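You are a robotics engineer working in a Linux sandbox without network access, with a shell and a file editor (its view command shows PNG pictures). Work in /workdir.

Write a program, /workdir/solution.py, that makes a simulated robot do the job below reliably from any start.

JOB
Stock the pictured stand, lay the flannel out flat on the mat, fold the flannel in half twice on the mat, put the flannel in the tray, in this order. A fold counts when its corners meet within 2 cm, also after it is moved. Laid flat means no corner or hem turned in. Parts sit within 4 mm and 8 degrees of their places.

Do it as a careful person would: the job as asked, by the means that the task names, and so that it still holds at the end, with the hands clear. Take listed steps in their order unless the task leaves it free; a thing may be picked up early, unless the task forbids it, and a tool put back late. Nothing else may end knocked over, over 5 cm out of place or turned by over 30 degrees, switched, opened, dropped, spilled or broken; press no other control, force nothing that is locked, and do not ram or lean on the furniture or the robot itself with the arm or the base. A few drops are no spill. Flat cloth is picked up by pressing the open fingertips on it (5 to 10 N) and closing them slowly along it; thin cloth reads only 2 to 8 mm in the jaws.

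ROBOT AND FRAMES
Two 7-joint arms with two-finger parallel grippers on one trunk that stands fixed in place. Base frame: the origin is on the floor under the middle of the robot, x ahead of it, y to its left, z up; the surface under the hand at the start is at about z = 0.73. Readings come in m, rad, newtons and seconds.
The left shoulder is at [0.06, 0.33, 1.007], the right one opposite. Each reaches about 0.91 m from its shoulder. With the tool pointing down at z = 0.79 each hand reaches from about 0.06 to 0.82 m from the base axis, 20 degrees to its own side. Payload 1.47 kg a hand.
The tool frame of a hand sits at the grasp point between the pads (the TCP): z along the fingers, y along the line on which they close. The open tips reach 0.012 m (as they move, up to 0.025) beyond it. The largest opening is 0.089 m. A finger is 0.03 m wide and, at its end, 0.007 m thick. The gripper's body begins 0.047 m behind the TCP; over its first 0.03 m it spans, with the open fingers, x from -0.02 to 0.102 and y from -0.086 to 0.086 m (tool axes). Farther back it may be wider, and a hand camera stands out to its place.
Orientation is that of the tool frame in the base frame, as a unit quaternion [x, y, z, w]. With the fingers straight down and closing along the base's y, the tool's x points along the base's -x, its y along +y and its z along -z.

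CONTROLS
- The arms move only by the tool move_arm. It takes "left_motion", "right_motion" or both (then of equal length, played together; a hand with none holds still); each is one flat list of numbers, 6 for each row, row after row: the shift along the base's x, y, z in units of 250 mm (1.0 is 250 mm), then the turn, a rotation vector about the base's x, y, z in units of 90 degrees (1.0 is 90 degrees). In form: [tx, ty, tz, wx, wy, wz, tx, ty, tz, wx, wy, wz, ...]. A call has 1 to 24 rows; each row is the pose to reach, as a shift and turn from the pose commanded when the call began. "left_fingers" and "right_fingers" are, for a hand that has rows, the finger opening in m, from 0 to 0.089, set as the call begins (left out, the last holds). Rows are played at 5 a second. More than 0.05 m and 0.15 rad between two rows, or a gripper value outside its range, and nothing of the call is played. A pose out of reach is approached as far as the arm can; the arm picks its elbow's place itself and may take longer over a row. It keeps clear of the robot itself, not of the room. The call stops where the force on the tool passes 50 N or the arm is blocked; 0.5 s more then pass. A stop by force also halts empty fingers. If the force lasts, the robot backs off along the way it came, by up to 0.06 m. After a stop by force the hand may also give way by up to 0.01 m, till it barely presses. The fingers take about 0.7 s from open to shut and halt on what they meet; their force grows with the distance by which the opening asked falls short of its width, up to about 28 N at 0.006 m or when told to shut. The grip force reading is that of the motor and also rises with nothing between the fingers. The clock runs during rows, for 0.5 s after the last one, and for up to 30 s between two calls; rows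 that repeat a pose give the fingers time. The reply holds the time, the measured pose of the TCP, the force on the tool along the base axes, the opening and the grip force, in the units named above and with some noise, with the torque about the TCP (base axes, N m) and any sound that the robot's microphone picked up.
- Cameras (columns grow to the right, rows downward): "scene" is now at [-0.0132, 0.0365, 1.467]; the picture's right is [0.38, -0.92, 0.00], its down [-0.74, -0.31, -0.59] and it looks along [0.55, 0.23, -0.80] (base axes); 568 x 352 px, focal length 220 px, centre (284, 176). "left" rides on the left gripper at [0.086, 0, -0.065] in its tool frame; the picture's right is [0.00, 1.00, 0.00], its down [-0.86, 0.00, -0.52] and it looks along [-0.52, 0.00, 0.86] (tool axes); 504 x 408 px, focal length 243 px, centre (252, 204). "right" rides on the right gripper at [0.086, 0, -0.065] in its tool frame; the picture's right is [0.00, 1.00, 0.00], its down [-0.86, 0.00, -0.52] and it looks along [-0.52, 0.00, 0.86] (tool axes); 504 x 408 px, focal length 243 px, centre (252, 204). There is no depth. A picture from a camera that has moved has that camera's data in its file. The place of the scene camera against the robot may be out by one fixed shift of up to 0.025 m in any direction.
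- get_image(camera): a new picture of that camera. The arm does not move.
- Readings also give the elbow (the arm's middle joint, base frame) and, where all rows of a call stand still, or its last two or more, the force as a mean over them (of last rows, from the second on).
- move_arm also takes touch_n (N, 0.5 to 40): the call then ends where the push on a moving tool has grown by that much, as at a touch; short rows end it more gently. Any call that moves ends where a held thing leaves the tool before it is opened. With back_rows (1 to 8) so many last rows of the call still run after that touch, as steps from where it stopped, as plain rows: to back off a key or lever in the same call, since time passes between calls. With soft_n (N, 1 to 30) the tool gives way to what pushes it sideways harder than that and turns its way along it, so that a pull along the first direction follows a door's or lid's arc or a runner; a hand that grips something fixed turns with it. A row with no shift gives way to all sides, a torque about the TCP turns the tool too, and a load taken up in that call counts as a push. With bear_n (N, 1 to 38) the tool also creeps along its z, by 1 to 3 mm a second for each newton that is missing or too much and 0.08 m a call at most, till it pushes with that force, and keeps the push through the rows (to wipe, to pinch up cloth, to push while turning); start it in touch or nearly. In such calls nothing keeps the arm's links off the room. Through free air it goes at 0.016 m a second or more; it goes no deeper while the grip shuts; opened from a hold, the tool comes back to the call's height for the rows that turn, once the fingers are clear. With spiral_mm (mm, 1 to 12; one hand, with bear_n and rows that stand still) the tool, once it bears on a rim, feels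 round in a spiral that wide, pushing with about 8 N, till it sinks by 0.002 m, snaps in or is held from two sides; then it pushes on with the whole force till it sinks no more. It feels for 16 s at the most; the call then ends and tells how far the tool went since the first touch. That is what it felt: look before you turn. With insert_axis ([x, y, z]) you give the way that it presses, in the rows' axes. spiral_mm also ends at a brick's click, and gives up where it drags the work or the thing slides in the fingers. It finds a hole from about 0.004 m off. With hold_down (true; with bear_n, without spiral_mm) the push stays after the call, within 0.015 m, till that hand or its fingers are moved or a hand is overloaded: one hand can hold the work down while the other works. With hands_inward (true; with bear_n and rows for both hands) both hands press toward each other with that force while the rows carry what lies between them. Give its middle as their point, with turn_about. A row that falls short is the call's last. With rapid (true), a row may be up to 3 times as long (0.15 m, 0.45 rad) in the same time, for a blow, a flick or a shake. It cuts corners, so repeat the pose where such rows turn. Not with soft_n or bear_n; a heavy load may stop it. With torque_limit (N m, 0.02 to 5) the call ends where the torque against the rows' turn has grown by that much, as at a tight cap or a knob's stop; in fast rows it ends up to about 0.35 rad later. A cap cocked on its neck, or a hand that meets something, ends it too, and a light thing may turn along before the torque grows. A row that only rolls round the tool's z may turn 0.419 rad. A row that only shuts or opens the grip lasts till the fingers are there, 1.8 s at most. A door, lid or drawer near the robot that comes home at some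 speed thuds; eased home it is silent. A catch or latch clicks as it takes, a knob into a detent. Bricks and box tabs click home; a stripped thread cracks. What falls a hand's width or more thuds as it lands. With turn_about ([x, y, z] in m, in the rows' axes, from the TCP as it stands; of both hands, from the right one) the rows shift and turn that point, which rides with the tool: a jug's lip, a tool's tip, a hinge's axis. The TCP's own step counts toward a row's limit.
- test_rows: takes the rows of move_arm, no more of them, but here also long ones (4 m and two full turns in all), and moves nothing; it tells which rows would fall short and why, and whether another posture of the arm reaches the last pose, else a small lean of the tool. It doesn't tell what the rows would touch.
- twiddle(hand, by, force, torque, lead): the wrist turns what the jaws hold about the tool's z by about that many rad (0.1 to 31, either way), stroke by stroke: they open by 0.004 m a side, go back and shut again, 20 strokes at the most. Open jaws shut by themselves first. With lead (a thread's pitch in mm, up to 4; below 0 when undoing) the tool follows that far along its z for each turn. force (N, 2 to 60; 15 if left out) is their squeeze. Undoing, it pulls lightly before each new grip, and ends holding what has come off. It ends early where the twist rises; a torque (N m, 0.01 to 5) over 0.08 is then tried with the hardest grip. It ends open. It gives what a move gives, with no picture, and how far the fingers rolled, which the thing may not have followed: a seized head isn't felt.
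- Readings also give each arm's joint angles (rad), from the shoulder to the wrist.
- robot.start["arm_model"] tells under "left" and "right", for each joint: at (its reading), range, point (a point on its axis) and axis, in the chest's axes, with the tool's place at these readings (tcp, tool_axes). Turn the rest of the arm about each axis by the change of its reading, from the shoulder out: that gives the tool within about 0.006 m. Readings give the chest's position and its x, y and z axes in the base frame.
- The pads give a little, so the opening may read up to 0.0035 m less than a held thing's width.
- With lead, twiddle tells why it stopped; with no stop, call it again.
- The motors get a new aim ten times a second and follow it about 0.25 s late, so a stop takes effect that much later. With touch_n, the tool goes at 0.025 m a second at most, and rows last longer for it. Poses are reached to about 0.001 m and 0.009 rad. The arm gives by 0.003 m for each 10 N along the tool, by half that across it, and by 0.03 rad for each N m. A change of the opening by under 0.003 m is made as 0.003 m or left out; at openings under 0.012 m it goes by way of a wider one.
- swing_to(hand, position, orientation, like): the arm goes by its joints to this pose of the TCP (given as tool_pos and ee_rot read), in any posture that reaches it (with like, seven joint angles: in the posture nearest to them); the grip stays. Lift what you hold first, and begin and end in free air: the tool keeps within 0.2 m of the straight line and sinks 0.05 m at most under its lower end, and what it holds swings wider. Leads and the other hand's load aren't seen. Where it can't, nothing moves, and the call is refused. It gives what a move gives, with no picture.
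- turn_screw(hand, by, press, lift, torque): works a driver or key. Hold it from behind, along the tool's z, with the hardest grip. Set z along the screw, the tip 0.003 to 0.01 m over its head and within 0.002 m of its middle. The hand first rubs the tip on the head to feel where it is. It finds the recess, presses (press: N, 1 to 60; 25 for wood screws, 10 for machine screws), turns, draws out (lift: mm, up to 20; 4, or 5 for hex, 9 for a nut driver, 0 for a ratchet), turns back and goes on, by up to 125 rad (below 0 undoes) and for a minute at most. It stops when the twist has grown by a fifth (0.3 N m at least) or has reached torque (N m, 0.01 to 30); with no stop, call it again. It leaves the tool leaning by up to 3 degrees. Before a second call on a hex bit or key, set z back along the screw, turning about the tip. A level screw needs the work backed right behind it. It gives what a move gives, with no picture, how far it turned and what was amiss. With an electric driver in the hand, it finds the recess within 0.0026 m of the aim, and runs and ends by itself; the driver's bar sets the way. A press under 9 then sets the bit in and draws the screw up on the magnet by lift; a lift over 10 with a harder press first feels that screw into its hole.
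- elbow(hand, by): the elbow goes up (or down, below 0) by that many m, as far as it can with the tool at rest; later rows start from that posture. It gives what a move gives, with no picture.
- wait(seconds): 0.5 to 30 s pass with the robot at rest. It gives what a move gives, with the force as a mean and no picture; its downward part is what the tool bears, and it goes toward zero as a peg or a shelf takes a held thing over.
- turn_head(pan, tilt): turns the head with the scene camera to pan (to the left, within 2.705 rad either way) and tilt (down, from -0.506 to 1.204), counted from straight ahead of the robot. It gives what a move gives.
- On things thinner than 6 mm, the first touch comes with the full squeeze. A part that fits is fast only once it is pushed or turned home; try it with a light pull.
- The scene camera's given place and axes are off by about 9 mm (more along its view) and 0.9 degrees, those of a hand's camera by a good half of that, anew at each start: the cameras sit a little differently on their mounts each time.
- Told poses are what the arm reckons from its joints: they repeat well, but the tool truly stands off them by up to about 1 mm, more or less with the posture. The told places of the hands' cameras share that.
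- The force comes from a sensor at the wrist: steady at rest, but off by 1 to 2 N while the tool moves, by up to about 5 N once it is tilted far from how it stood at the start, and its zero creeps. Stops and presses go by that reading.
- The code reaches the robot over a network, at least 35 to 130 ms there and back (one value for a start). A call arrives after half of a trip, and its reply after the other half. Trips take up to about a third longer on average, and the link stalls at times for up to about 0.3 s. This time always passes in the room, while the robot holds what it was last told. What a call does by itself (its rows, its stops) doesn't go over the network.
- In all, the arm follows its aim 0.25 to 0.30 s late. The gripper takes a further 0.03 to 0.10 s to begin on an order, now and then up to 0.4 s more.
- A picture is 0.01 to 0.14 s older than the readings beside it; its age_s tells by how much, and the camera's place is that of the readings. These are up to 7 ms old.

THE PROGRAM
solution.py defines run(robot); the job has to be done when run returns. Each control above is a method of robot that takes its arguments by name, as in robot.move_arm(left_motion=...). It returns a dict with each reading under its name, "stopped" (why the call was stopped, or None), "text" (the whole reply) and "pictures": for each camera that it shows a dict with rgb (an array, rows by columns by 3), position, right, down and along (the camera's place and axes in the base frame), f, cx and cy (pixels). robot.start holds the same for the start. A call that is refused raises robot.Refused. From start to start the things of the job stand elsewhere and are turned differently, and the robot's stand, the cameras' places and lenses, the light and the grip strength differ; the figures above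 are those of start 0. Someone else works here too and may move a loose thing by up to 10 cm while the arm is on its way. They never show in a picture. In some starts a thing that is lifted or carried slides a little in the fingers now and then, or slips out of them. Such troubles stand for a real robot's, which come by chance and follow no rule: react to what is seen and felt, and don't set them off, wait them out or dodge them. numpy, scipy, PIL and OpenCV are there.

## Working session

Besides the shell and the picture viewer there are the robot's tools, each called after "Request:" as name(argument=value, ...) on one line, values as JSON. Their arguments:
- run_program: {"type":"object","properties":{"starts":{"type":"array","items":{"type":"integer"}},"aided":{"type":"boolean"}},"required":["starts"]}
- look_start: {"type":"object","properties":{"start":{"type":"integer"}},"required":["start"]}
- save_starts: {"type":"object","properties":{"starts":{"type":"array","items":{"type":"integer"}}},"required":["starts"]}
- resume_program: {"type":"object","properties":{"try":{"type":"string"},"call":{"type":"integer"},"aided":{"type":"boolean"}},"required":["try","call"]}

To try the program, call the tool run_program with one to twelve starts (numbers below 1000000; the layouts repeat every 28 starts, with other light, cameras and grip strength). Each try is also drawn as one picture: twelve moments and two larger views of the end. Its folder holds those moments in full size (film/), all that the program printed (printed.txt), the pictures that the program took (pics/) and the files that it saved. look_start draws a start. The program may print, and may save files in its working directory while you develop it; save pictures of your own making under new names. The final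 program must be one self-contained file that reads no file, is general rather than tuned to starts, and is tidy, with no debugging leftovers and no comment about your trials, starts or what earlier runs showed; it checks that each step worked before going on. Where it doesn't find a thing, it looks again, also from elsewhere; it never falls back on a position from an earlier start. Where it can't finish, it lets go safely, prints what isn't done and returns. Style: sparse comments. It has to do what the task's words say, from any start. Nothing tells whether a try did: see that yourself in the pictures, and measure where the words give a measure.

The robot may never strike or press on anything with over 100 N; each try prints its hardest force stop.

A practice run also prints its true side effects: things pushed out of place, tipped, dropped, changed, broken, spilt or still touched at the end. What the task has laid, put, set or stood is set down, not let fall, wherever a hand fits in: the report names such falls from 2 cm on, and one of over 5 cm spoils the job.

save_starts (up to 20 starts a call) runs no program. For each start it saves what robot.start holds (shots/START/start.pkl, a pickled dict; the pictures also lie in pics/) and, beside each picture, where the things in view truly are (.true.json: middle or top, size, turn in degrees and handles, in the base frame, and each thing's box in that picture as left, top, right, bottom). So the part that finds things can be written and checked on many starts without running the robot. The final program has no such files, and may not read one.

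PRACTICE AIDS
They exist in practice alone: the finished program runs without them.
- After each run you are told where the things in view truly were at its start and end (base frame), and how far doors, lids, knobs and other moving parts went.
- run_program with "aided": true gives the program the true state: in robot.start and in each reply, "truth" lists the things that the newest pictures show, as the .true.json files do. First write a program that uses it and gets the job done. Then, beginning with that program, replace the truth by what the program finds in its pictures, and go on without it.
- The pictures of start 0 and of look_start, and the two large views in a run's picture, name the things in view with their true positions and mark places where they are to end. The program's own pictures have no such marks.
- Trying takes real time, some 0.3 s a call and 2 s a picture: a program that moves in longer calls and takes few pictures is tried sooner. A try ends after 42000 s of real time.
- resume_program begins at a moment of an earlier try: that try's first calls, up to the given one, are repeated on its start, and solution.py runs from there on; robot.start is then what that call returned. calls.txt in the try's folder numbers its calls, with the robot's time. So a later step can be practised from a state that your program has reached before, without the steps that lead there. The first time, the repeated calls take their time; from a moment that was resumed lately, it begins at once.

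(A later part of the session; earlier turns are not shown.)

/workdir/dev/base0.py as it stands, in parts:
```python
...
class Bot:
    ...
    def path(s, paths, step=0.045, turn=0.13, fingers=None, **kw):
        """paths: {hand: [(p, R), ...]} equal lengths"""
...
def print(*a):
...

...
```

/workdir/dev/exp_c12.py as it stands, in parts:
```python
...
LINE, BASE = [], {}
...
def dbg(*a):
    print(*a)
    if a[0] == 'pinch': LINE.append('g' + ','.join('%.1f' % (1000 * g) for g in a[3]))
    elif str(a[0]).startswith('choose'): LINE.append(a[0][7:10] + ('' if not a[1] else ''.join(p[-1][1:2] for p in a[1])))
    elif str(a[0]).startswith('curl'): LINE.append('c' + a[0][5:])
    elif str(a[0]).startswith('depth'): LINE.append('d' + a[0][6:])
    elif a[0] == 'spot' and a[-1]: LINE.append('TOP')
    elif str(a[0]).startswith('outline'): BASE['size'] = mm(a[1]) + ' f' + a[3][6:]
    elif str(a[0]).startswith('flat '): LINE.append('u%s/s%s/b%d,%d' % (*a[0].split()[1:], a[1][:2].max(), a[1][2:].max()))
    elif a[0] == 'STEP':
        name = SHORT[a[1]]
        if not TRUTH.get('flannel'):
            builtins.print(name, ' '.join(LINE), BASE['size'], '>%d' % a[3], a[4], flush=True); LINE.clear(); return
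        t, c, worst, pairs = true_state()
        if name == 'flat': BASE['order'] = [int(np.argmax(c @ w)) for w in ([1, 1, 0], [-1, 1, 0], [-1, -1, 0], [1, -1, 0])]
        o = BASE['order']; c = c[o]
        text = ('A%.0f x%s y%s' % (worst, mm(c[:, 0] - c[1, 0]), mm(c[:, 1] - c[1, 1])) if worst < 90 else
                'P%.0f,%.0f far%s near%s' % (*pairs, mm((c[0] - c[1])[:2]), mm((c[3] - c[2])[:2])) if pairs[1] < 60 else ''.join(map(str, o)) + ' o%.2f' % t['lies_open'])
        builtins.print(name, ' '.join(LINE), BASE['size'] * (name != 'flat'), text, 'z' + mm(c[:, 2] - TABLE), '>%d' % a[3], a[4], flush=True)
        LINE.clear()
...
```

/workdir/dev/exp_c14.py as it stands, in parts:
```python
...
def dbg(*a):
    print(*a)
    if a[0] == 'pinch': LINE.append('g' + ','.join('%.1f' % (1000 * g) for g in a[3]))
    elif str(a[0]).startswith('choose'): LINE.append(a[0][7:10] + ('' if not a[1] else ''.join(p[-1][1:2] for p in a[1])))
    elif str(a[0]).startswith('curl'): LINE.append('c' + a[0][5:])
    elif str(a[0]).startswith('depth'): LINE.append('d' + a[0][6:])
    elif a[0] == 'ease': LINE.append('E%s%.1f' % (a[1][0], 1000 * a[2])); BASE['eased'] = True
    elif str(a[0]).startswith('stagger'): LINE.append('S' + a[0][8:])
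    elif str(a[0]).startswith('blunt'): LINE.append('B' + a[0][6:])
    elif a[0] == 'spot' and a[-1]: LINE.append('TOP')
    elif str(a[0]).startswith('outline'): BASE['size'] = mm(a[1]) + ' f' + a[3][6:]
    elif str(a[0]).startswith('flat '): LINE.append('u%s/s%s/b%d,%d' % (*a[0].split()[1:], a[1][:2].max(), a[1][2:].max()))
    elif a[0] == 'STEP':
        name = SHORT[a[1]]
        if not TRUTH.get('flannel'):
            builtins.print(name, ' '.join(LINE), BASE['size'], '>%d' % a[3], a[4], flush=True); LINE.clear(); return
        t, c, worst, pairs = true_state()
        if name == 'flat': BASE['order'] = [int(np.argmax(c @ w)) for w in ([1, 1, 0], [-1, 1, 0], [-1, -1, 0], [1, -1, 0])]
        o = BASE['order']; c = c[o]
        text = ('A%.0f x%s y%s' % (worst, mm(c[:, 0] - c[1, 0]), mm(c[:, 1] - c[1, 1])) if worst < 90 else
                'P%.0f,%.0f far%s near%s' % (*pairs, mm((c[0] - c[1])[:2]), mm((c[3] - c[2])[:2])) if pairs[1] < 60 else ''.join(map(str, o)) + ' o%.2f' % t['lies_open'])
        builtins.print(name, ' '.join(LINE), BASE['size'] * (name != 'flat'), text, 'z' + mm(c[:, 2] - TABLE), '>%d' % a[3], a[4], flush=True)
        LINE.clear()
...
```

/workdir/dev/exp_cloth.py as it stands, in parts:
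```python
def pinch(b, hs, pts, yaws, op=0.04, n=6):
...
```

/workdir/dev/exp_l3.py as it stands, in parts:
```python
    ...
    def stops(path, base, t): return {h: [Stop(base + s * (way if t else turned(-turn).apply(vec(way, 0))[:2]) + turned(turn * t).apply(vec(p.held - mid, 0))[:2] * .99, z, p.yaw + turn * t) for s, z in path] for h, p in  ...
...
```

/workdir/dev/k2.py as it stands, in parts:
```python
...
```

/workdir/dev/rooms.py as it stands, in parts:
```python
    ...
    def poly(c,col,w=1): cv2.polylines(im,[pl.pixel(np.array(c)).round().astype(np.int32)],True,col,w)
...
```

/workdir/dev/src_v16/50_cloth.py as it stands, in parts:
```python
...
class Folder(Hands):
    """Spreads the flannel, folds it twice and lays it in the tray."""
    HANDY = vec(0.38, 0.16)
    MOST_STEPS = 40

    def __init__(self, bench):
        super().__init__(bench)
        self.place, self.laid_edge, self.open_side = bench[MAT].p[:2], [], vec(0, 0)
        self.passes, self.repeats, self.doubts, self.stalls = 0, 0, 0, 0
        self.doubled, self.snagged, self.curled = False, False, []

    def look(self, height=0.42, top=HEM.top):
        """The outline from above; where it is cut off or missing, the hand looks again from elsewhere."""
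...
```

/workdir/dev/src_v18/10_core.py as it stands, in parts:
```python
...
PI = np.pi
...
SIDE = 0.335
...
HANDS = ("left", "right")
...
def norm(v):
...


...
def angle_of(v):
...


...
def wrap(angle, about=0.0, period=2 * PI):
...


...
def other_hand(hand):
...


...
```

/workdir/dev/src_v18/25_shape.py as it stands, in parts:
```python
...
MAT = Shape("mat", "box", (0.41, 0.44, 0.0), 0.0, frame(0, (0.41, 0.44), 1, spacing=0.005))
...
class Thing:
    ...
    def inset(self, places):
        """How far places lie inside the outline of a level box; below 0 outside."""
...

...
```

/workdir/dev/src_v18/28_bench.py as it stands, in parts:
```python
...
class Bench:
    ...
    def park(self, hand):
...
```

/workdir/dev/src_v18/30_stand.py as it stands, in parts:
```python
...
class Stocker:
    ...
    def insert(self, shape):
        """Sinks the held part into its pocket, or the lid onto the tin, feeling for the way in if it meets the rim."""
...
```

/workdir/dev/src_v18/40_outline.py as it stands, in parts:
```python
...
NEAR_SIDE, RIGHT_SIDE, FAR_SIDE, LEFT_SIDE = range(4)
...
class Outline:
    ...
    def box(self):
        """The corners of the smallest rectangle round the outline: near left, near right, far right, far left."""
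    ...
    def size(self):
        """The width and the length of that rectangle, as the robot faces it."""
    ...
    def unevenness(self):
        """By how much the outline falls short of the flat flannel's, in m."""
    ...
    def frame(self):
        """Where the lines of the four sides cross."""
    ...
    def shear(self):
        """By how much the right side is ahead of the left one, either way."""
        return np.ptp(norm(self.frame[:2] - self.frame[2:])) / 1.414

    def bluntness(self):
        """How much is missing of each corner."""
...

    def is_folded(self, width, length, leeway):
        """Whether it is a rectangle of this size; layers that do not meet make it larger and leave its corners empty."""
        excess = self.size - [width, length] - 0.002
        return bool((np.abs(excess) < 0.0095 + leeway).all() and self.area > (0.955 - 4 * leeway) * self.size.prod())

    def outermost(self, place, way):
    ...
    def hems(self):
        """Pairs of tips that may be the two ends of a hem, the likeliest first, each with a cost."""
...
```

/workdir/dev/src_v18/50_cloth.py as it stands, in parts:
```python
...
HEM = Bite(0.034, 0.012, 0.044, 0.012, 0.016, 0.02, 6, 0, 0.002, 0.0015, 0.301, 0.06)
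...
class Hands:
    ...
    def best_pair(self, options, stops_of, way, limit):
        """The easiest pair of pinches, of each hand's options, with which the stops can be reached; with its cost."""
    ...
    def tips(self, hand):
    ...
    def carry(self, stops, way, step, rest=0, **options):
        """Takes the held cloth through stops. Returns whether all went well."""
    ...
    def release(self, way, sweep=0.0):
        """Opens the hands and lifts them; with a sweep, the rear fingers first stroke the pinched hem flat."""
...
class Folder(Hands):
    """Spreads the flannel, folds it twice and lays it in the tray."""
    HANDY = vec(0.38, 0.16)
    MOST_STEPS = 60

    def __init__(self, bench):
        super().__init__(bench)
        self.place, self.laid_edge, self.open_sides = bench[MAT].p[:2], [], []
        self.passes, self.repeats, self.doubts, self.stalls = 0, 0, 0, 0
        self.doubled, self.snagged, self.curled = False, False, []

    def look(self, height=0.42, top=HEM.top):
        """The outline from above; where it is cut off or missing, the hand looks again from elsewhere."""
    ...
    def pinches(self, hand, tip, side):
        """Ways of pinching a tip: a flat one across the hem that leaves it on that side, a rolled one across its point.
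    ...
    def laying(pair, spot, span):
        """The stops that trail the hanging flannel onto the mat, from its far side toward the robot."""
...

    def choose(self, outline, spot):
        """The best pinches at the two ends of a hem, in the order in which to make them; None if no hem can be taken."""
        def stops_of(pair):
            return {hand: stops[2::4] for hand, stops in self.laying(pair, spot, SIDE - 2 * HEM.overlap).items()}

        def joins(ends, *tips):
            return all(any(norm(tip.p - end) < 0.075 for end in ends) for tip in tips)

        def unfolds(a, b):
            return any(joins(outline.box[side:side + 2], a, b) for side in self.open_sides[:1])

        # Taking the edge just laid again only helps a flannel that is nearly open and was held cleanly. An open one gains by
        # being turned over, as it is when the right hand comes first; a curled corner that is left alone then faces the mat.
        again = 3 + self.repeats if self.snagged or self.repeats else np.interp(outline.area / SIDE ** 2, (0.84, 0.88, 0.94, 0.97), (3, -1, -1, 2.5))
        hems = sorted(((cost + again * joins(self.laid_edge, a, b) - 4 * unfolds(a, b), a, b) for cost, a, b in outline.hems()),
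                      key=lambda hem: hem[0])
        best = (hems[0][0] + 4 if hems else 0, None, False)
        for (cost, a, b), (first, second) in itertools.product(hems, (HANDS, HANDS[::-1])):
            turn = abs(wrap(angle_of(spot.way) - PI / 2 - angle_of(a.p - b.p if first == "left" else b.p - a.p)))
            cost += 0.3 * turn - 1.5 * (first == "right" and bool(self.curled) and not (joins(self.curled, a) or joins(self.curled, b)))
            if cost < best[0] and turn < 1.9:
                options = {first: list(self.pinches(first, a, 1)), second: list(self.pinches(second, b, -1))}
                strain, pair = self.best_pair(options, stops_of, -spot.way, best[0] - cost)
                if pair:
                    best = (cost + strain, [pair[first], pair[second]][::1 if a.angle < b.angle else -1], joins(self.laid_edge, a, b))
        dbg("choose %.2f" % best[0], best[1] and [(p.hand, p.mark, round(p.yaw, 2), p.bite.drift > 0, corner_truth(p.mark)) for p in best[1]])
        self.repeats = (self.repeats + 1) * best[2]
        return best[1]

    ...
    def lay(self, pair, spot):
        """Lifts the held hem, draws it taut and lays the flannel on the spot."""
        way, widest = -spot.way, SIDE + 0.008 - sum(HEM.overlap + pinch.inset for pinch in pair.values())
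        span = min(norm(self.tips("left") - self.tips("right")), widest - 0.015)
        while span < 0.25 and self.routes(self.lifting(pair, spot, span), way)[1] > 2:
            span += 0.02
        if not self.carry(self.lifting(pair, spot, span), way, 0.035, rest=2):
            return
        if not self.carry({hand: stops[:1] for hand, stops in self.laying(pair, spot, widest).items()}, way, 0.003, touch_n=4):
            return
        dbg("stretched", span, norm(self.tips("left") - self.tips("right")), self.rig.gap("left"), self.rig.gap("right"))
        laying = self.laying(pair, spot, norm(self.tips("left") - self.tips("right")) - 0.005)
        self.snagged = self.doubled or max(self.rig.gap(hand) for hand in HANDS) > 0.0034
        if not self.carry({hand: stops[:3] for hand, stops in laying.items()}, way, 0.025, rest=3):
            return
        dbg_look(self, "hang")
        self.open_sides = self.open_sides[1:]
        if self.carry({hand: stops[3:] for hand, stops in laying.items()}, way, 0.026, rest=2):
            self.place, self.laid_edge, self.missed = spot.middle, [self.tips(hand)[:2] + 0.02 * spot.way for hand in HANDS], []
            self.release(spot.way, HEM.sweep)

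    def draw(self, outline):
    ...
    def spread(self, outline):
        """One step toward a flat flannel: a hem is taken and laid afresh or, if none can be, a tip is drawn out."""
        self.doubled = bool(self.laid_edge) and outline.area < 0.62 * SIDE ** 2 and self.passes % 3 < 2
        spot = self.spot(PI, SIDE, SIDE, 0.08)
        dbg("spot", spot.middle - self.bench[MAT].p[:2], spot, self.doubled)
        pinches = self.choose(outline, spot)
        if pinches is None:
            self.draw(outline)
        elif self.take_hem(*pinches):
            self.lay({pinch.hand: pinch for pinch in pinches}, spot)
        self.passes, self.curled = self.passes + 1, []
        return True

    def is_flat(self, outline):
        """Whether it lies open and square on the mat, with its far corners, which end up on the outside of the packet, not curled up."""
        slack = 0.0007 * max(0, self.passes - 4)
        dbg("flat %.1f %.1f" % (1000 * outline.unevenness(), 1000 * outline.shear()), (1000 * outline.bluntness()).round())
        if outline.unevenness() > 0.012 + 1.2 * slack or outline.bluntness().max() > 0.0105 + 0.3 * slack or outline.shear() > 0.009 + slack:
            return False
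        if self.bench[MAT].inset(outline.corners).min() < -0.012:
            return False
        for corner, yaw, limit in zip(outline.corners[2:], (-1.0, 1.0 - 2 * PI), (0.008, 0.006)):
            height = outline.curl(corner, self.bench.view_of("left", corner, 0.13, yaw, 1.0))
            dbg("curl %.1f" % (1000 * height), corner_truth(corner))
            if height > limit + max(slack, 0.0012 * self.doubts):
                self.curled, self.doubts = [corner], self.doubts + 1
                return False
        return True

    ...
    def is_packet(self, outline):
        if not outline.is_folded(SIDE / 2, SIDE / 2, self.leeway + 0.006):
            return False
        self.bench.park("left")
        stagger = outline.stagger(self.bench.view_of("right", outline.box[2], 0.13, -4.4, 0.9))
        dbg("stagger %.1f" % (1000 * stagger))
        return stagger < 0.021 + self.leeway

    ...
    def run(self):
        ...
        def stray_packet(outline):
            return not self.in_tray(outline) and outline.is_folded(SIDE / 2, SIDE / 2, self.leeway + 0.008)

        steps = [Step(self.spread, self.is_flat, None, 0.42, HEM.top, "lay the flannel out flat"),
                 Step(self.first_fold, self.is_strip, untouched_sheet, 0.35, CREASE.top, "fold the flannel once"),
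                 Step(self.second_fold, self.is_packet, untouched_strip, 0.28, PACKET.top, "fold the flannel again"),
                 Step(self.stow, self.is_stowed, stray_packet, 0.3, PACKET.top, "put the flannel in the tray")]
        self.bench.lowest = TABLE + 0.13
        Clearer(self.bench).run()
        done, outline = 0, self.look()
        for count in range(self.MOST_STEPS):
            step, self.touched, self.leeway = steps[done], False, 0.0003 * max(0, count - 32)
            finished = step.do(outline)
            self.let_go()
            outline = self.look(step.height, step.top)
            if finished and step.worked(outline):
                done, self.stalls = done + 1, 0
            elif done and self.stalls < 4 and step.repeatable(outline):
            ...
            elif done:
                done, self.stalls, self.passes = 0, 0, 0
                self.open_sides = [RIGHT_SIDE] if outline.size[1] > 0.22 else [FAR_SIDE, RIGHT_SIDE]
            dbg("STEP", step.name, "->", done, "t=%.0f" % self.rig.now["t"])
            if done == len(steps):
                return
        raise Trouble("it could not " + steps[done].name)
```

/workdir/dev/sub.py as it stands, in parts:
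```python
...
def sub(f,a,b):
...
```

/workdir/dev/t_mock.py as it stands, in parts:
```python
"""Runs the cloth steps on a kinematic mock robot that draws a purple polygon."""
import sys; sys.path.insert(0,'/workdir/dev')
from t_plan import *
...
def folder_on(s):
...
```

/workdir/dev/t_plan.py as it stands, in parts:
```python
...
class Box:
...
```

```bash
cd /workdir && python3 dev/k2.py | cut -c1-200 | tail -75; nproc
```

```text
062 467 . . . G-11 G-8 G-8 G-10 G-3 G-5 G-5 G-6 G-10
062 470 . G-11 b+2 G-1 G-1 b-2 b-4 G-5 b-11 b-32~
062 473 . G-8 b-14 G+2 G+0 b-1 G+9 G-1 G-2 S .
069 479 . G-23~ G-2 G-1 b-3 G-1~ b-1~ G-2~
069 482 . G+18~ b-10~ G-5 b-15 G-3 S . . . . . .
069 483 . G+1~ b-8 S . .
069 484 . G-22~ G-12 b-8 S . . . . .
069 485 . G+5~ G-4 S . . . . . .
069 486 . . G-8 G-7 G-4 S .
069 489 . G-4 b-10 S .
069 491 . G+1~ b-12 G-5 b-3 G-4 b-3 G-4
069 495 . S . b+5 S . . . .
069 497 . G+6~ b-7~ b-4~ G-1 S . . . . . .
069 498 . G-11 b-1 S . . . . .
069 503 . . . . . . b-5~ G-5 S . . . . .
072 504 . G-20~ b-7 b-6 S . .
072 506 . G-14 b-4 b-5 S . .
072 507 . G-16~ G+0 S . . .
072 511 . G-3 S S b+2~ b+0~ G-8 b+2 . b-22~ b-8 b+0 G-1 G+2
072 513 . G-1 b-8 S . .
072 515 . . G-24~ b+0~ b-1~ G+1 G-2 G-3 G-2 G-2 S . . . .
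072 518 . . G-2 b-5 G-2 S . . . .
072 519 . G-11~ b-6 b-4 b-7 S . .
072 523 . . . . G-8~ G-1~ G-1~ G-2~ G-2~ G+0~ G+0 S . . .
072 526 . G-9 b-2 G-7 b-3 S . .
072 529 . G-2~ G-2 b-6 S . . . . . . . . . .
072 531 . . b-17~ G-8 S . . .
078 533 . G+16~ G-10 b-3 G-1 b+1 b+3 b-1 b-1 b-2 b-1
078 536 . G-4 G-2 G+1 G-1 G-2 S . . . . S G+5~
078 537 . G-12 b-2~ G-8 S . . .
078 540 . . G-14~ b-7~ G-4 b-8 S . . . . . .
078 541 . S b-7 b-5 b-6~ b-5~ G-2~ b-5 S S G+10~ b-8 b-4
078 544 . . b-22~ G-2 b-7 S G-7~ b-8 S . . .
078 545 . G-11 b-3 b-3 b-3 S . . . . . .
078 546 . . G-28~ b-8 G-5 S . . . . . G-6~ b-2
078 548 . . G+7 b+4 G+7 G+6 b-10 G+5 G+0~ G+5 b-21~ b-15
078 551 . . . . S G-5 b-12 b-11 b-10 b-10 b-9 b-10 b-11
078 554 . G-10 b-8 b-6 S S S b+12~ G+21 b-3 G+4
078 557 . G+38~ G+8~ b-10 G-3 b-2 S . . . S S S
081 560 . . b-5 b-7 S . .
081 563 . G-28~ b-6 b-5 b-5 b-4 b-7 b-2 S . .
081 566 . G+13~ b-6~ G-7 b-6 S . . . . . . . b-22~ G-23~ b-19~ b-8~
081 567 . G-12~ G-7~ b-3 S . S S . S . G-25~ G-7 b-3 b-1 S
081 570 . . G+7 G-3 S . . .
081 577 . G-11 b-3 b-4 S . . . S b+3~ G-23~ G+8 S b-0 b-1
081 578 . G-40~ b+1~ G-5 b-2 S . .
081 580 . G-4~ G-2 b+1 S . .
081 581 . G+7~ G-2 S . .
081 583 . G-14 b-6 S . . b-27~ G+2 S . . G-6 b+4 G+2 S . .
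081 584 . . . G-9 b-7 S . .
081 586 . G-20~ b-4 b-9 S S G-3~ b-6 S . .
083 589 . G+44~ G-4 S S b-0~ G-0 S . .
083 590 . G-12 b-1 S . . . . b-8~ G+5 b-0 b-1 S S G-5~ b-2 S . . b-10 G-2
083 592 . . b-9 b-0~ b+1 G-4 G-1 S . . . b-4 b-2 S G-2~ b-2 S S G-3~ b-4 S S
083 593 . G-11 b-1 b-8 S . . . . . . . . S b+4 G-6 S . . . G+21~ b-2 b-5 G-4
083 597 . G-1~ G-3 b-2 S S b+13~ G+0 S . . S S . . . . . G-15~ G-10~ b-9~
083 599 . . G+32~ G-15~ b-6 G-9 G-3 G-2 G-6 G-0 G-2 S . . . . . G+1~ b-5 b-10 G-6 G-8
083 601 . G-10 b-3 b-2 G-5 S . . . . . . . G-6 b-5 b-13 G-3 S . . . G+4~
083 603 . G+15~ b-8~ b-8~ G-1 S . . . . . . . b+27~ G-1 b-9 S b+2 G-5~ G-36~ G-9
083 607 . . . G-7 b-18~ b+7 b-6 b-3 b-23~ b+5 b+4 b+1 b+1 b-1 b-24~ b-19~ b-2 S . . . . .
083 610 . G-13 b-4 b-6 S S G-3~ b-7 G-1 b-2 G-0 b-3 b-0 b-2 G-8 b+1 b-2 b+1 G-7 G+8 b-4 G+1
083 613 . G-1~ G+1 b-1 S . S . S b-3~ b-1~ b+10~ b-3~ b+25~ b+6~ G+2~ . b+5~ b-1~ b+6~ G+19~ b-2~
083 615 . . b-17~ . . b-4 G-3 G-3 G-9 b-2 S . . . . . . . G-6 b-3
084 616 . . b-10 G-4 G-7 S . b+1~ G-7 S . .
084 618 . G-12 b-2 b-4 S . G+1~ b-2 G-1 S . . . .
084 620 . . b-3 G-8 b-4 b-11 b-7 S . G-4~ b-9 b-7 b-6
084 621 . G-14 b-4 b-5 S . . . . .
084 622 . G-4~ b-15~ G+6~ b+1~ G+5~ b-1~ . . b-4 b-14 G-2 b-5
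084 624 . . b+19~ b-9~ G-10 b-3 b-2 b-2 S . S . b-8 b-2
084 633 . G-7 b-4 S G-3~ b-4 S . .
084 634 . . G+2 G-8~ b-9 b-7 b+2 S S G+8~ G+3~ G+10~ b+4~ G-9~ G+13~
084 635 . . . b-41~ b-13~ b-33~ G-21~ G-0 G+3 G-0 G+8 G-4 G-6
084 637 . . . b+1 G-3 b-1 b-5 G+0 S . b+3~ G-1 S
084 640 . . . . G+4~ b-5 S . G-15~ b-2 S . S
084 642 . . G+0~ b-3 b-2 G-9 b-4 S . . . .
2
```

```bash
cd /workdir && python3 dev/k3.py | grep -v '^  '; grep -n "shear" src/*.py dev/exp_c1[24].py; cat dev/sub.py
```

```text
('flap', 'adjacent', False) 0/4
('flap', 'adjacent', True) 3/10
('flap', 'opposite', False) 2/3
('flap', 'opposite', True) 31/36
('flap', 'same', False) 1/19
('flap', 'same', True) 0/6
('half', 'adjacent', False) 1/2
('half', 'adjacent', True) 3/3
('half', 'opposite', False) 1/1
('half', 'opposite', True) 2/2
('half', 'same', False) 1/1
('half', 'same', True) 1/1
src/40_outline.py:94:    def shear(self):
src/50_cloth.py:502:        dbg("flat %.1f %.1f" % (1000 * outline.unevenness(), 1000 * outline.shear()), (1000 * outline.bluntness()).round())
src/50_cloth.py:503:        if outline.unevenness() > 0.012 + 1.2 * slack or outline.bluntness().max() > 0.0105 + 0.3 * slack or outline.shear() > 0.009 + slack:
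import os
def sub(f,a,b):
    f=os.path.join('/workdir',f); s=open(f).read(); assert s.count(a)==1,(f,a,s.count(a)); open(f,'w').write(s.replace(a,b))
```

```bash
cd /workdir && cat > /tmp/e19.py <<'EOF'
import sys; sys.path.insert(0,'/workdir/dev')
from sub import sub
O,C='src/40_outline.py','src/50_cloth.py'
sub(O,'''        """By how much the right side is ahead of the left one, either way."""
        return np.ptp(norm(self.frame[:2] - self.frame[2:])) / 1.414
''','''        """By how much the right side is ahead of the left one."""
        return (norm(self.frame[0] - self.frame[2]) - norm(self.frame[1] - self.frame[3])) / 1.414
''')
sub(O,'''    def is_folded(self, width, length, leeway):''','''    def is_folded(self, width, length, leeway, fill=0.955):''')
sub(O,'''self.area > (0.955 - 4 * leeway) * self.size.prod())
''','''self.area > (fill - 4 * leeway) * self.size.prod())

    def sides_facing_flap(self):
        """Where a turned-in hem shortens the square one way, the sides by which it may be lifted so that the flap hangs and falls open."""
        narrow, short = SIDE - self.size
        if self.area < 0.91 * self.size.prod() or min(narrow, short) > 0.015 or not 0.02 < max(narrow, short) < 0.1:
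            return []
        return [FAR_SIDE] if short > narrow else [LEFT_SIDE, RIGHT_SIDE]
''')
sub(C,'''    MOST_STEPS = 60
''','''    MOST_STEPS = 40
''')
sub(C,'''        self.doubled, self.snagged, self.curled = False, False, []
''','''        self.doubled, self.snagged, self.curled, self.slant = False, False, [], 0.0
''')
sub(C,'''    def choose(self, outline, spot):''','''    def slant_after(self, outline, corner):
        """The slant that the flannel will have once this corner has become its near left one."""
        return self.slant * (-1) ** np.argmin(norm(outline.box - corner))

    def choose(self, outline, spot):''')
sub(C,'''            return any(joins(outline.box[side:side + 2], a, b) for side in self.open_sides[:1])
''','''            return any(joins(np.roll(outline.box, -side, 0)[:2], a, b) for side in self.open_sides[:1] or outline.sides_facing_flap())
''')
sub(C,'''        # being turned over, as it is when the right hand comes first; a curled corner that is left alone then faces the mat.
''','''        # being turned over, as it is when the right hand comes first; a curled corner that is left alone then faces the mat.
        # The slant should end below 0; doubled cloth will be turned over once more, which reverses it.
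''')
sub(C,'''            if cost < best[0] and turn < 1.9:
''','''            cost += np.clip(self.slant_after(outline, (a if first == "left" else b).p) / 0.003, -1, 1) * (-1) ** self.doubled
            if cost < best[0] and turn < 1.9:
''')
sub(C,'''        """Lifts the held hem, draws it taut and lays the flannel on the spot."""''','''        """Lifts the held hem, draws it taut and lays the flannel on the spot. Returns whether it did."""''')
sub(C,'''way, 0.035, rest=2):
            return
''','''way, 0.035, rest=2):
            return False
''')
sub(C,'''way, 0.003, touch_n=4):
            return
''','''way, 0.003, touch_n=4):
            return False
''')
sub(C,'''way, 0.025, rest=3):
            return
''','''way, 0.025, rest=3):
            return False
''')
sub(C,'''        if self.carry({hand: stops[3:] for hand, stops in laying.items()}, way, 0.026, rest=2):
            self.place, self.laid_edge, self.missed = spot.middle, [self.tips(hand)[:2] + 0.02 * spot.way for hand in HANDS], []
            self.release(spot.way, HEM.sweep)
''','''        if not self.carry({hand: stops[3:] for hand, stops in laying.items()}, way, 0.026, rest=2):
            return False
        self.place, self.laid_edge, self.missed = spot.middle, [self.tips(hand)[:2] + 0.02 * spot.way for hand in HANDS], []
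        self.release(spot.way, HEM.sweep)
        return True
''')
sub(C,'''        spot = self.spot(PI, SIDE, SIDE, 0.08)
''','''        if outline.area < 0.75 * SIDE ** 2 and not self.open_sides:
            self.slant = 0.0
        spot = self.spot(PI, SIDE, SIDE, 0.08)
''')
sub(C,'''            self.lay({pinch.hand: pinch for pinch in pinches}, spot)
''','''            pair = {pinch.hand: pinch for pinch in pinches}
            if self.lay(pair, spot):
                self.slant = self.slant_after(outline, pair["left"].mark)
''')
sub(C,'''        """Whether it lies open and square on the mat, with its far corners, which end up on the outside of the packet, not curled up."""
        slack = 0.0007 * max(0, self.passes - 4)
''','''        """Whether it lies open and square on the mat, with its far corners, which end up on the outside of the packet, not curled up.
        Cloth keeps shearing toward one diagonal, its slant; the folds meet best when that runs from far left to near right."""
        slack = 0.0007 * max(0, self.passes - 4) + self.leeway / 2
        if outline.area > 0.95 * SIDE ** 2:
            self.slant = 0.7 * self.slant + np.clip(outline.shear(), -0.008, 0.008)
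''')
sub(C,'''        if outline.unevenness() > 0.012 + 1.2 * slack or outline.bluntness().max() > 0.0105 + 0.3 * slack or outline.shear() > 0.009 + slack:
            return False
        if self.bench[MAT].inset(outline.corners).min() < -0.012:
''','''        dbg("slant %.1f" % (1000 * self.slant))
        if outline.unevenness() > 0.012 + 1.2 * slack or outline.bluntness().max() > 0.0105 + 0.3 * slack or abs(outline.shear()) > 0.009 + slack:
            return False
        if self.bench[MAT].inset(outline.corners).min() < -0.012 or self.slant > 0.001 and slack < 0.0012:
''')
sub(C,'''self.leeway + 0.006):
            return False
        self.bench.park("left")''','''self.leeway + 0.0045, fill=0.92):
            return False
        self.bench.park("left")''')
sub(C,'''self.leeway + 0.008)
''','''self.leeway + 0.008, fill=0.93)
''')
sub(C,'''0.0003 * max(0, count - 32)''','''0.0006 * max(0, count + 14 - self.MOST_STEPS)''')
sub(C,'''                done, self.stalls, self.passes = 0, 0, 0
                self.open_sides = [RIGHT_SIDE] if outline.size[1] > 0.22 else [FAR_SIDE, RIGHT_SIDE]
''','''                done, self.stalls, self.passes = 0, 0, 0
                self.open_sides, self.slant = ([RIGHT_SIDE], -self.slant) if outline.size[1] > 0.22 else ([FAR_SIDE, RIGHT_SIDE], 0.0)
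''')
EOF
python3 /tmp/e19.py && sed -n '/def choose/,/def take_hem/p' src/50_cloth.py; cat dev/t_mock.py
```

```text
    def choose(self, outline, spot):
        """The best pinches at the two ends of a hem, in the order in which to make them; None if no hem can be taken."""
        def stops_of(pair):
            return {hand: stops[2::4] for hand, stops in self.laying(pair, spot, SIDE - 2 * HEM.overlap).items()}

        def joins(ends, *tips):
            return all(any(norm(tip.p - end) < 0.075 for end in ends) for tip in tips)

        def unfolds(a, b):
            return any(joins(np.roll(outline.box, -side, 0)[:2], a, b) for side in self.open_sides[:1] or outline.sides_facing_flap())

        # Taking the edge just laid again only helps a flannel that is nearly open and was held cleanly. An open one gains by
        # being turned over, as it is when the right hand comes first; a curled corner that is left alone then faces the mat.
        # The slant should end below 0; doubled cloth will be turned over once more, which reverses it.
        again = 3 + self.repeats if self.snagged or self.repeats else np.interp(outline.area / SIDE ** 2, (0.84, 0.88, 0.94, 0.97), (3, -1, -1, 2.5))
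        hems = sorted(((cost + again * joins(self.laid_edge, a, b) - 4 * unfolds(a, b), a, b) for cost, a, b in outline.hems()),
                      key=lambda hem: hem[0])
        best = (hems[0][0] + 4 if hems else 0, None, False)
        for (cost, a, b), (first, second) in itertools.product(hems, (HANDS, HANDS[::-1])):
            turn = abs(wrap(angle_of(spot.way) - PI / 2 - angle_of(a.p - b.p if first == "left" else b.p - a.p)))
            cost += 0.3 * turn - 1.5 * (first == "right" and bool(self.curled) and not (joins(self.curled, a) or joins(self.curled, b)))
            cost += np.clip(self.slant_after(outline, (a if first == "left" else b).p) / 0.003, -1, 1) * (-1) ** self.doubled
            if cost < best[0] and turn < 1.9:
                options = {first: list(self.pinches(first, a, 1)), second: list(self.pinches(second, b, -1))}
                strain, pair = self.best_pair(options, stops_of, -spot.way, best[0] - cost)
                if pair:
                    best = (cost + strain, [pair[first], pair[second]][::1 if a.angle < b.angle else -1], joins(self.laid_edge, a, b))
        dbg("choose %.2f" % best[0], best[1] and [(p.hand, p.mark, round(p.yaw, 2), p.bite.drift > 0, corner_truth(p.mark)) for p in best[1]])
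        self.repeats = (self.repeats + 1) * best[2]
        return best[1]

    def take_hem(self, first, second):
"""Runs the cloth steps on a kinematic mock robot that draws a purple polygon."""
import sys; sys.path.insert(0,'/workdir/dev')
from t_plan import *
class Mock:
    class Refused(Exception): pass
    def __init__(s):
        s.p={'left':Pose((.36,.52,.95),-1.8),'right':Pose((.33,-.17,.95),-1.6)}; s.g={h:OPEN for h in HANDS}; s.t=0; s.poly=None; s.cloth=.0042; s.log=[]; s.start=s.state()
    def state(s,f=0):
        r={'t':s.t,'stopped':None,'text':'every row is in reach'}
        for h in HANDS:
            w=s.p[h].yaw-azimuth(h,s.p[h].p)+PI
            r.update({h+'_tool_pos':s.p[h].p,h+'_ee_rot':s.p[h].rot.as_quat(),h+'_wrist_force':[0,0,f],h+'_finger_gap':s.g[h],h+'_joint angles':[0,0,0,0,0,0,w if h=='left' else -w],h+'_elbow':SHOULDER[h]})
        return r
    def move_arm(s,**k):
        for h in HANDS:
            if h+'_motion' in k:
                rows=np.reshape(k[h+'_motion'],(-1,6)); assert len(rows)<=24
                d=np.diff(np.vstack([np.zeros(6),rows]),axis=0); assert norm(d[:,:3]).max()*.25<=.0501,d
                s.p[h]=Pose.of(s.p[h].p+.25*rows[-1,:3],Rot.from_rotvec(rows[-1,3:]*PI/2)*s.p[h].rot,s.p[h].yaw+rows[-1,5]*PI/2); n=len(rows)
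                if h+'_fingers' in k: s.g[h]=max(k[h+'_fingers'],s.cloth)
                s.log.append((h,s.p[h].point([0,0,.0255]).round(3),s.g[h]))
        s.t+=n*.2+.6
        return s.state(k.get('bear_n',0))
    def test_rows(s,**k): return s.state()
    def get_image(s,camera):
        P=s.p[camera]; ax=P.rot.as_matrix()@CAMERA_AXES
        pic=dict(rgb=np.full((408,504,3),90,np.uint8),position=P.point(CAMERA_MOUNT),right=ax[:,0],down=ax[:,1],along=ax[:,2],f=243,cx=252,cy=204)
        v=View(pic,np.zeros(6)); pl=v.on_plane(np.indices((408,504))[::-1].transpose(1,2,0),.732)[...,:2]
        m=np.all([(pl-a)@left_of(b-a)>0 for a,b in zip(s.poly,np.roll(s.poly,-1,0))],0); pic['rgb'][m]=(140,80,170)
        return {'pictures':{camera:pic}}
def folder_on(s):
    b=cleared(s); m=Mock(); b.rig=Rig(m); b.lowest=TABLE+.13; Clearer.find_tray=lambda self: self.bench[TRAY]
    return Folder(b),m
if __name__=='__main__':
    f,m=folder_on(int(sys.argv[1])); mat=f.bench[MAT].p[:2]; tray=f.bench[TRAY]
    def go(name,poly,check=None):
        m.poly=poly; f.place=poly.mean(0); o=f.look(); t=m.t; c=time.time()
        ok=check and getattr(f,check)(o); r=getattr(f,name)(o); f.let_go(); builtins.print(name,ok,r,'%.0f s, %.1f cpu'%(m.t-t,time.time()-c))
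    go('spread',Box(mat,0.1,.3,.25).box); go('draw',Box(mat-[0,.2],0.1,.2,.15).box)
    go('first_fold',Box(mat,0,.335,.335).box,'is_flat'); go('second_fold',Box(mat,0,.335,.17).box,'is_strip')
    go('even_out',Box(mat-[.05,.05],0,.17,.17).box,'is_packet'); go('stow',Box(mat-[.05,.05],0,.17,.17).box)
    go('spread',Box(tray.p[:2],tray_heading(tray),.17,.17).box,'is_stowed')
    for z,xy in ((.02,(.2,.1)),(.02,tray.p[:2]),(.3,(.4,.2))):
        f.rig.go('right',Pose.by_point(vec(xy,TABLE+z),-1.6),fingers=0); f.holding={'right':Pinch.across('right',vec(xy),vec(0,1),vec(1,0),HEM,0)}; m.log=[]; f.let_go(); builtins.print([l[1].tolist() for l in m.log if l[0]=='right'])
```

```bash
cd /workdir && cat > /tmp/e20.py <<'EOF'
import sys; sys.path.insert(0,'/workdir/dev')
from sub import sub
O,C='src/40_outline.py','src/50_cloth.py'
sub(C,'''        def unfolds(a, b):
            return any(joins(np.roll(outline.box, -side, 0)[:2], a, b) for side in self.open_sides[:1] or outline.sides_facing_flap())
''','''        def among(sides, *tips):
            return any(joins(np.roll(outline.box, -side, 0)[:2], *tips) for side in sides)
''')
sub(C,'''- 4 * unfolds(a, b), a, b)''','''- 4 * among(self.open_sides[:1], a, b), a, b)''')
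sub(C,'''best = (hems[0][0] + 4 if hems''','''best = (hems[0][0] + 4.5 if hems''')
sub(C,'''            cost += np.clip(self.slant_after(outline, (a if first == "left" else b).p) / 0.003, -1, 1) * (-1) ** self.doubled
''','''            cost += np.clip(self.slant_after(outline, (a if first == "left" else b).p) / 0.003, -1, 1) * (-1) ** self.doubled
            cost -= 5 * among(outline.sides_facing_flap(), a, b)
''')
sub(C,'''self.slant > 0.001 and slack < 0.0012:''','''self.slant > 0.001 and self.passes < 6 and self.leeway < 0.005:''')
sub(C,'''            if done == len(steps):
                return
''','''            if done == len(steps):
                if self.leeway > 0.002:
                    print("The flannel is folded and in the tray, but its corners may not meet closely enough.")
                return
''')
sub('dev/exp_c12.py','''    elif a[0] == 'spot' and a[-1]''','''    elif a[0] == 'ease': LINE.append('E%s%.1f' % (a[1][0], 1000 * a[2]))
    elif str(a[0]).startswith('stagger'): LINE.append('S' + a[0][8:])
    elif str(a[0]).startswith('blunt'): LINE.append('B' + a[0][6:])
    elif str(a[0]).startswith('slant'): LINE.append('sl' + a[0][6:])
    elif a[0] == 'spot' and a[-1]''')
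EOF
python3 /tmp/e20.py && dev/build.sh dev/exp_c12.py && cat > dev/t_slant.py <<'EOF'
import sys; sys.path.insert(0,'/workdir/dev')
from t_mock import *
G=Folder.spot.__globals__; G['dbg']=lambda *a:None
N='NL NR FR FL'.split()
for s in map(int,sys.argv[1:]):
    f,m=folder_on(s); spot=f.spot(PI,SIDE,SIDE,.08); out=[]
    for name,size,slant in (('G',(.335,.335),-.008),('b',(.335,.335),.008),('Gflapx',(.335,.30),-.008),('bflapy',(.30,.335),.008),('G~',(.325,.32),-.008)):
        m.poly=Box(spot.middle,angle_of(-spot.way),*size).box; f.place=m.poly.mean(0); o=f.look()
        f.slant,f.repeats=slant,0; f.laid_edge=list(o.box[:2]); ps=f.choose(o,spot)
        d={p.hand:p for p in ps} if ps else None
        out.append('%s%s:%s'%(name,(o.size*1000).round().astype(int).tolist(),d and '%s-%s>%+.0f'%(*[N[np.argmin(norm(o.box-d[h].mark))] for h in HANDS],1000*f.slant_after(o,d['left'].mark))))
    builtins.print(s,*out)
EOF
time python3 dev/t_mock14.py 21 exp_c12.py 2>&1 | tail -14; time python3 dev/t_slant.py 0 3 7 9 15 19 22 25 27 2>&1 | tail
```

```text
outline 0.251 uneven 251.0 [0.1668 0.1678]  fill 1.006 True
stagger 0.0
STEP fold the flannel again -> 3 t=332
fold2 g3.6 g4.2 hang912,907,910,912 S0.0 167,168 f.006 A11 x3,0,-6,0 y0,0,-6,-4 z-729,-724,-727,-729 >3 t=332
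plan Spot(middle=array([ 0.378 , -0.0869]), way=array([-0.9999, -0.0127]), run_up=0.08) [(array([0.3168, 0.229 ]), np.float64(-1.57)), (array([0.3167, 0.0622]), np.float64(-4.71))]
unmoved [(np.int64(84), np.int64(84)), (np.int64(82), np.int64(82)), (np.int64(85), np.int64(85)), (np.int64(82), np.int64(82))]
  shut [0.0036, 0.0042]
pinch True ['left', 'right'] [0.0036, 0.0042]
tray from above 0.5071448760079779 
outline 0.245 uneven 252.9 [0.1663 0.1659]  fill 0.997 True
tray at last 0.0  0.033361615359985455
blunt 2.3
STEP put the flannel in the tray -> 4 t=370
stow g3.6,4.2 hang918,914,916,919 B2.3 166,166 f.997 A11 x3,0,-6,0 y0,0,-6,-4 z-729,-724,-727,-729 >4 t=370
0 G[337, 337]:FR-NR>-8 b[337, 337]:FL-FR>-8 Gflapx[302, 337]:FR-NR>-8 bflapy[337, 302]:FL-FR>-8 G~[322, 327]:NL-NR>-8
3 G[334, 336]:FR-NR>-8 b[334, 336]:NR-FR>-8 Gflapx[300, 336]:FR-NR>-8 bflapy[334, 302]:FL-FR>-8 G~[320, 326]:FR-NR>-8
7 G[336, 337]:FR-NR>-8 b[336, 337]:FL-FR>-8 Gflapx[302, 337]:FR-NR>-8 bflapy[336, 302]:FL-FR>-8 G~[322, 327]:NL-NR>-8
9 G[334, 336]:FR-NR>-8 b[334, 336]:FL-FR>-8 Gflapx[300, 336]:FR-NR>-8 bflapy[334, 302]:FL-FR>-8 G~[320, 326]:NL-NR>-8
15 G[334, 336]:FR-NR>-8 b[334, 336]:FL-FR>-8 Gflapx[300, 336]:FR-NR>-8 bflapy[334, 302]:FL-FR>-8 G~[320, 326]:NL-NR>-8
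19 G[334, 336]:FR-NR>-8 b[334, 336]:FR-NR>+8 Gflapx[300, 336]:FR-NR>-8 bflapy[334, 302]:NL-NR>+8 G~[320, 326]:NL-NR>-8
22 G[334, 336]:FR-NR>-8 b[334, 336]:FL-FR>-8 Gflapx[300, 336]:FR-NR>-8 bflapy[334, 302]:FL-FR>-8 G~[320, 326]:FR-NR>-8
25 G[334, 336]:FR-NR>-8 b[334, 336]:FL-FR>-8 Gflapx[300, 336]:FR-NR>-8 bflapy[334, 302]:FL-FR>-8 G~[320, 326]:NL-NR>-8
27 G[334, 336]:FR-NR>-8 b[334, 336]:FL-FR>-8 Gflapx[300, 336]:FR-NR>-8 bflapy[334, 302]:FL-FR>-8 G~[320, 326]:NL-NR>-8
real	0m6.743s
user	0m6.262s
sys	0m0.266s

real	0m17.223s
user	0m16.826s
sys	0m0.433s
```

```bash
cd /workdir && cat > dev/t_slant2.py <<'EOF'
import sys; sys.path.insert(0,'/workdir/dev')
from t_mock import *
G=Folder.spot.__globals__; G['dbg']=lambda *a:None
N='NL NR FR FL'.split()
for s in map(int,sys.argv[1:]):
    f,m=folder_on(s); spot=f.spot(PI,SIDE,SIDE,.08); out=[]
    m.poly=Box(spot.middle,angle_of(-spot.way),.335,.335).box; f.place=m.poly.mean(0); o=f.look()
    tips=[min(o.tips,key=lambda t:norm(t.p-c)) for c in o.box]
    def stops_of(pair): return {hand: stops[2::4] for hand, stops in f.laying(pair, spot, SIDE - 2 * HEM.overlap).items()}
    for side,first in ((0,'left'),(1,'left'),(1,'right'),(2,'right'),(3,'left'),(3,'right')):
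        a,b=tips[side],tips[(side+1)%4]; second=other_hand(first)
        st,pair=f.best_pair({first:list(f.pinches(first,a,1)),second:list(f.pinches(second,b,-1))},stops_of,-spot.way,9)
        out.append('%s-%s %.1f'%(*[N[k%4] for k in ((side,side+1) if first=='left' else (side+1,side))],st))
    builtins.print(s,spot.middle.round(3),'%.2f'%wrap(angle_of(-spot.way)),' | '.join(out))
EOF
time python3 dev/t_slant2.py $(seq 0 27) 2>&1 | tail -30; cat dev/t_plan.py | head -40
```

```text
0 [0.481 0.212] -0.05 NL-NR 0.3 | NR-FR 0.4 | FR-NR 0.4 | FL-FR 0.3 | FL-NL 9.0 | NL-FL 9.0
1 [0.445 0.209] 0.00 NL-NR 0.2 | NR-FR 0.3 | FR-NR 0.3 | FL-FR 0.2 | FL-NL 9.0 | NL-FL 9.0
2 [0.45  0.209] 0.00 NL-NR 0.2 | NR-FR 0.3 | FR-NR 0.3 | FL-FR 0.2 | FL-NL 9.0 | NL-FL 9.0
3 [0.417 0.205] 0.00 NL-NR 9.0 | NR-FR 0.3 | FR-NR 0.3 | FL-FR 1.1 | FL-NL 9.0 | NL-FL 9.0
4 [0.495 0.264] 0.00 NL-NR 0.6 | NR-FR 9.0 | FR-NR 0.7 | FL-FR 9.0 | FL-NL 9.0 | NL-FL 9.0
5 [0.441 0.195] 0.00 NL-NR 0.6 | NR-FR 0.3 | FR-NR 0.3 | FL-FR 0.2 | FL-NL 9.0 | NL-FL 9.0
6 [0.45  0.205] 0.00 NL-NR 0.2 | NR-FR 0.3 | FR-NR 0.3 | FL-FR 0.2 | FL-NL 9.0 | NL-FL 9.0
7 [0.441 0.29 ] -0.10 NL-NR 0.4 | NR-FR 0.4 | FR-NR 0.4 | FL-FR 0.3 | FL-NL 9.0 | NL-FL 9.0
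8 [0.45  0.255] -0.05 NL-NR 0.3 | NR-FR 0.4 | FR-NR 0.4 | FL-FR 0.3 | FL-NL 9.0 | NL-FL 9.0
9 [0.431 0.185] 0.00 NL-NR 2.3 | NR-FR 0.3 | FR-NR 0.3 | FL-FR 0.1 | FL-NL 0.7 | NL-FL 9.0
10 [0.5 0.3] 0.00 NL-NR 0.8 | NR-FR 9.0 | FR-NR 0.9 | FL-FR 9.0 | FL-NL 9.0 | NL-FL 9.0
11 [0.427 0.309] 0.00 NL-NR 0.4 | NR-FR 0.9 | FR-NR 0.9 | FL-FR 9.0 | FL-NL 9.0 | NL-FL 9.0
12 [0.441 0.219] 0.00 NL-NR 0.3 | NR-FR 0.3 | FR-NR 0.3 | FL-FR 0.2 | FL-NL 9.0 | NL-FL 9.0
13 [0.427 0.176] 0.00 NL-NR 9.0 | NR-FR 0.3 | FR-NR 0.3 | FL-FR 0.1 | FL-NL 0.6 | NL-FL 9.0
14 [0.417 0.283] 0.00 NL-NR 0.4 | NR-FR 0.4 | FR-NR 0.4 | FL-FR 0.3 | FL-NL 9.0 | NL-FL 9.0
15 [0.45  0.181] 0.00 NL-NR 0.2 | NR-FR 0.3 | FR-NR 0.3 | FL-FR 0.2 | FL-NL 0.9 | NL-FL 9.0
16 [0.427 0.209] 0.00 NL-NR 9.0 | NR-FR 0.2 | FR-NR 0.2 | FL-FR 0.1 | FL-NL 9.0 | NL-FL 9.0
17 [0.445 0.195] 0.00 NL-NR 0.2 | NR-FR 0.3 | FR-NR 0.3 | FL-FR 0.2 | FL-NL 9.0 | NL-FL 9.0
18 [0.436 0.224] 0.00 NL-NR 0.7 | NR-FR 0.3 | FR-NR 0.3 | FL-FR 0.2 | FL-NL 9.0 | NL-FL 9.0
19 [0.431 0.333] 0.00 NL-NR 0.5 | NR-FR 9.0 | FR-NR 0.6 | FL-FR 9.0 | FL-NL 9.0 | NL-FL 9.0
20 [0.445 0.214] 0.00 NL-NR 0.2 | NR-FR 0.3 | FR-NR 0.3 | FL-FR 0.2 | FL-NL 9.0 | NL-FL 9.0
21 [0.427 0.233] 0.00 NL-NR 1.4 | NR-FR 0.3 | FR-NR 0.3 | FL-FR 0.2 | FL-NL 9.0 | NL-FL 9.0
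22 [0.422 0.14 ] 0.00 NL-NR 9.0 | NR-FR 0.2 | FR-NR 0.2 | FL-FR 0.1 | FL-NL 0.2 | NL-FL 9.0
23 [0.436 0.228] 0.00 NL-NR 0.6 | NR-FR 0.3 | FR-NR 0.3 | FL-FR 0.2 | FL-NL 9.0 | NL-FL 9.0
24 [0.431 0.224] 0.00 NL-NR 1.2 | NR-FR 0.3 | FR-NR 0.3 | FL-FR 0.2 | FL-NL 9.0 | NL-FL 9.0
25 [0.431 0.219] 0.00 NL-NR 1.3 | NR-FR 0.3 | FR-NR 0.3 | FL-FR 0.6 | FL-NL 9.0 | NL-FL 9.0
26 [0.45  0.195] 0.00 NL-NR 0.2 | NR-FR 0.3 | FR-NR 0.3 | FL-FR 0.2 | FL-NL 9.0 | NL-FL 9.0
27 [0.422 0.238] 0.00 NL-NR 9.0 | NR-FR 0.3 | FR-NR 0.3 | FL-FR 0.1 | FL-NL 9.0 | NL-FL 9.0
import sys; sys.path.insert(0,'/workdir/dev')
from t_cloth import *
import builtins, lib
class Box:
    def __init__(s, m, yaw, l, w): s.middle=m; s.box = s.corners = np.array([m+turned(yaw).apply([x*l/2,y*w/2,0])[:2] for x,y in ((-1,1),(-1,-1),(1,-1),(1,1))])
    def midline(s,k): return np.array([s.box[k]+s.box[(k+1)%4],s.box[(k+2)%4]+s.box[(k+3)%4]])/2
    def crease_ends(s): return s.box[:2]
def cleared(s):
    b=bench_of(s); b.wall=b[MAT].p[1]+.6; c=Clearer(b)
    tray=b[TRAY]; g=c.tray_goal(tray)
    if g: b.note(g)
    L=b[LEAFLET]; L=b.note(Thing(LEAFLET,L.p,turned(wrap(L.yaw,0,PI))))
    if b[MAT].inset(footprint(L)).max()>.003:
        turn=np.clip(-L.yaw,-.3,.3); b.note(shifted(L,.039*heading(L.yaw+turn/2),turn))
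    st=b[STAND]; intr=b[MAT].inset(st.hull()).max()
    if intr>.02: b.note(shifted(st,(0,intr),0))
    return b
if __name__=='__main__':
  for s in map(int, sys.argv[1:] or range(28)):
    b=cleared(s); t0=time.time(); out=['%2d'%s]
    f=Folder(b); spot=f.spot(PI,SIDE,SIDE,.08); t1=time.time()-t0; m,psi=spot.middle,angle_of(-spot.way); o=Box(m,psi,SIDE,SIDE); C=o.box
    out.append('%s %.2f in %.3f r%.2f'%(np.round(m,2),psi,b[MAT].inset(C).min(),spot.run_up))
    pair={'left':Pinch.across('left',C[0],unit(C[1]-C[0]),heading(psi),HEM,0),'right':Pinch.across('right',C[1],unit(C[0]-C[1]),heading(psi),HEM,0)}
    r,cost=f.routes(f.laying(pair,spot,.311),heading(psi)); out.append('lay %.2f'%cost)
    o.tips=[Tip(C[k],0,PI/2,{1:unit(C[(k+1)%4]-C[k]),-1:unit(C[k-1]-C[k])}) for k in range(4)]; out.append('flip '+' '.join('%.1f'%min(f.strain(p) for p in f.pinches(h,o.tips[k],sd)) for h,k,sd in (('right',2,1),('left',3,-1))))
    vp=[viewpoint(C[2],.13,-1+t,1.0) for t in (0,-.3,.3)]; out.append('vp '+''.join('01'[bool(within_reach('left',p) and b.hand_room(p)>.015)] for p in vp))
    f.take_both=lambda *a: False; logs=[]
    f.spot.__func__.__globals__['dbg']=lambda *a: logs.append(a)
    b.park=lambda h:0; b.travel=lambda *a,**k:False
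    def rep(n): _,cost,sp,ps=logs[-1]; out.append('%s %.2f %s r%.2f'%(n,cost,sp.middle.round(2),sp.run_up)); return sp.middle,sp.way
    f.first_fold(o); mid,way=rep('f1'); f.second_fold(Box(mid,wrap(angle_of(way)+PI/2,0,PI),SIDE,SIDE/2)); mid,way=rep('f2')
    Clearer.find_tray=lambda self: self.bench[TRAY]
    f.even_out(Box(mid,wrap(angle_of(way),0,PI),SIDE/2,SIDE/2)); mid,way=rep('ev')
    f.stow(Box(mid,wrap(angle_of(way),0,PI),SIDE/2,SIDE/2)); rep('st')
    builtins.print(' | '.join(out),'%.1f %.0fs'%(t1,time.time()-t0),flush=True)
real	0m26.742s
user	0m26.178s
sys	0m0.444s
```

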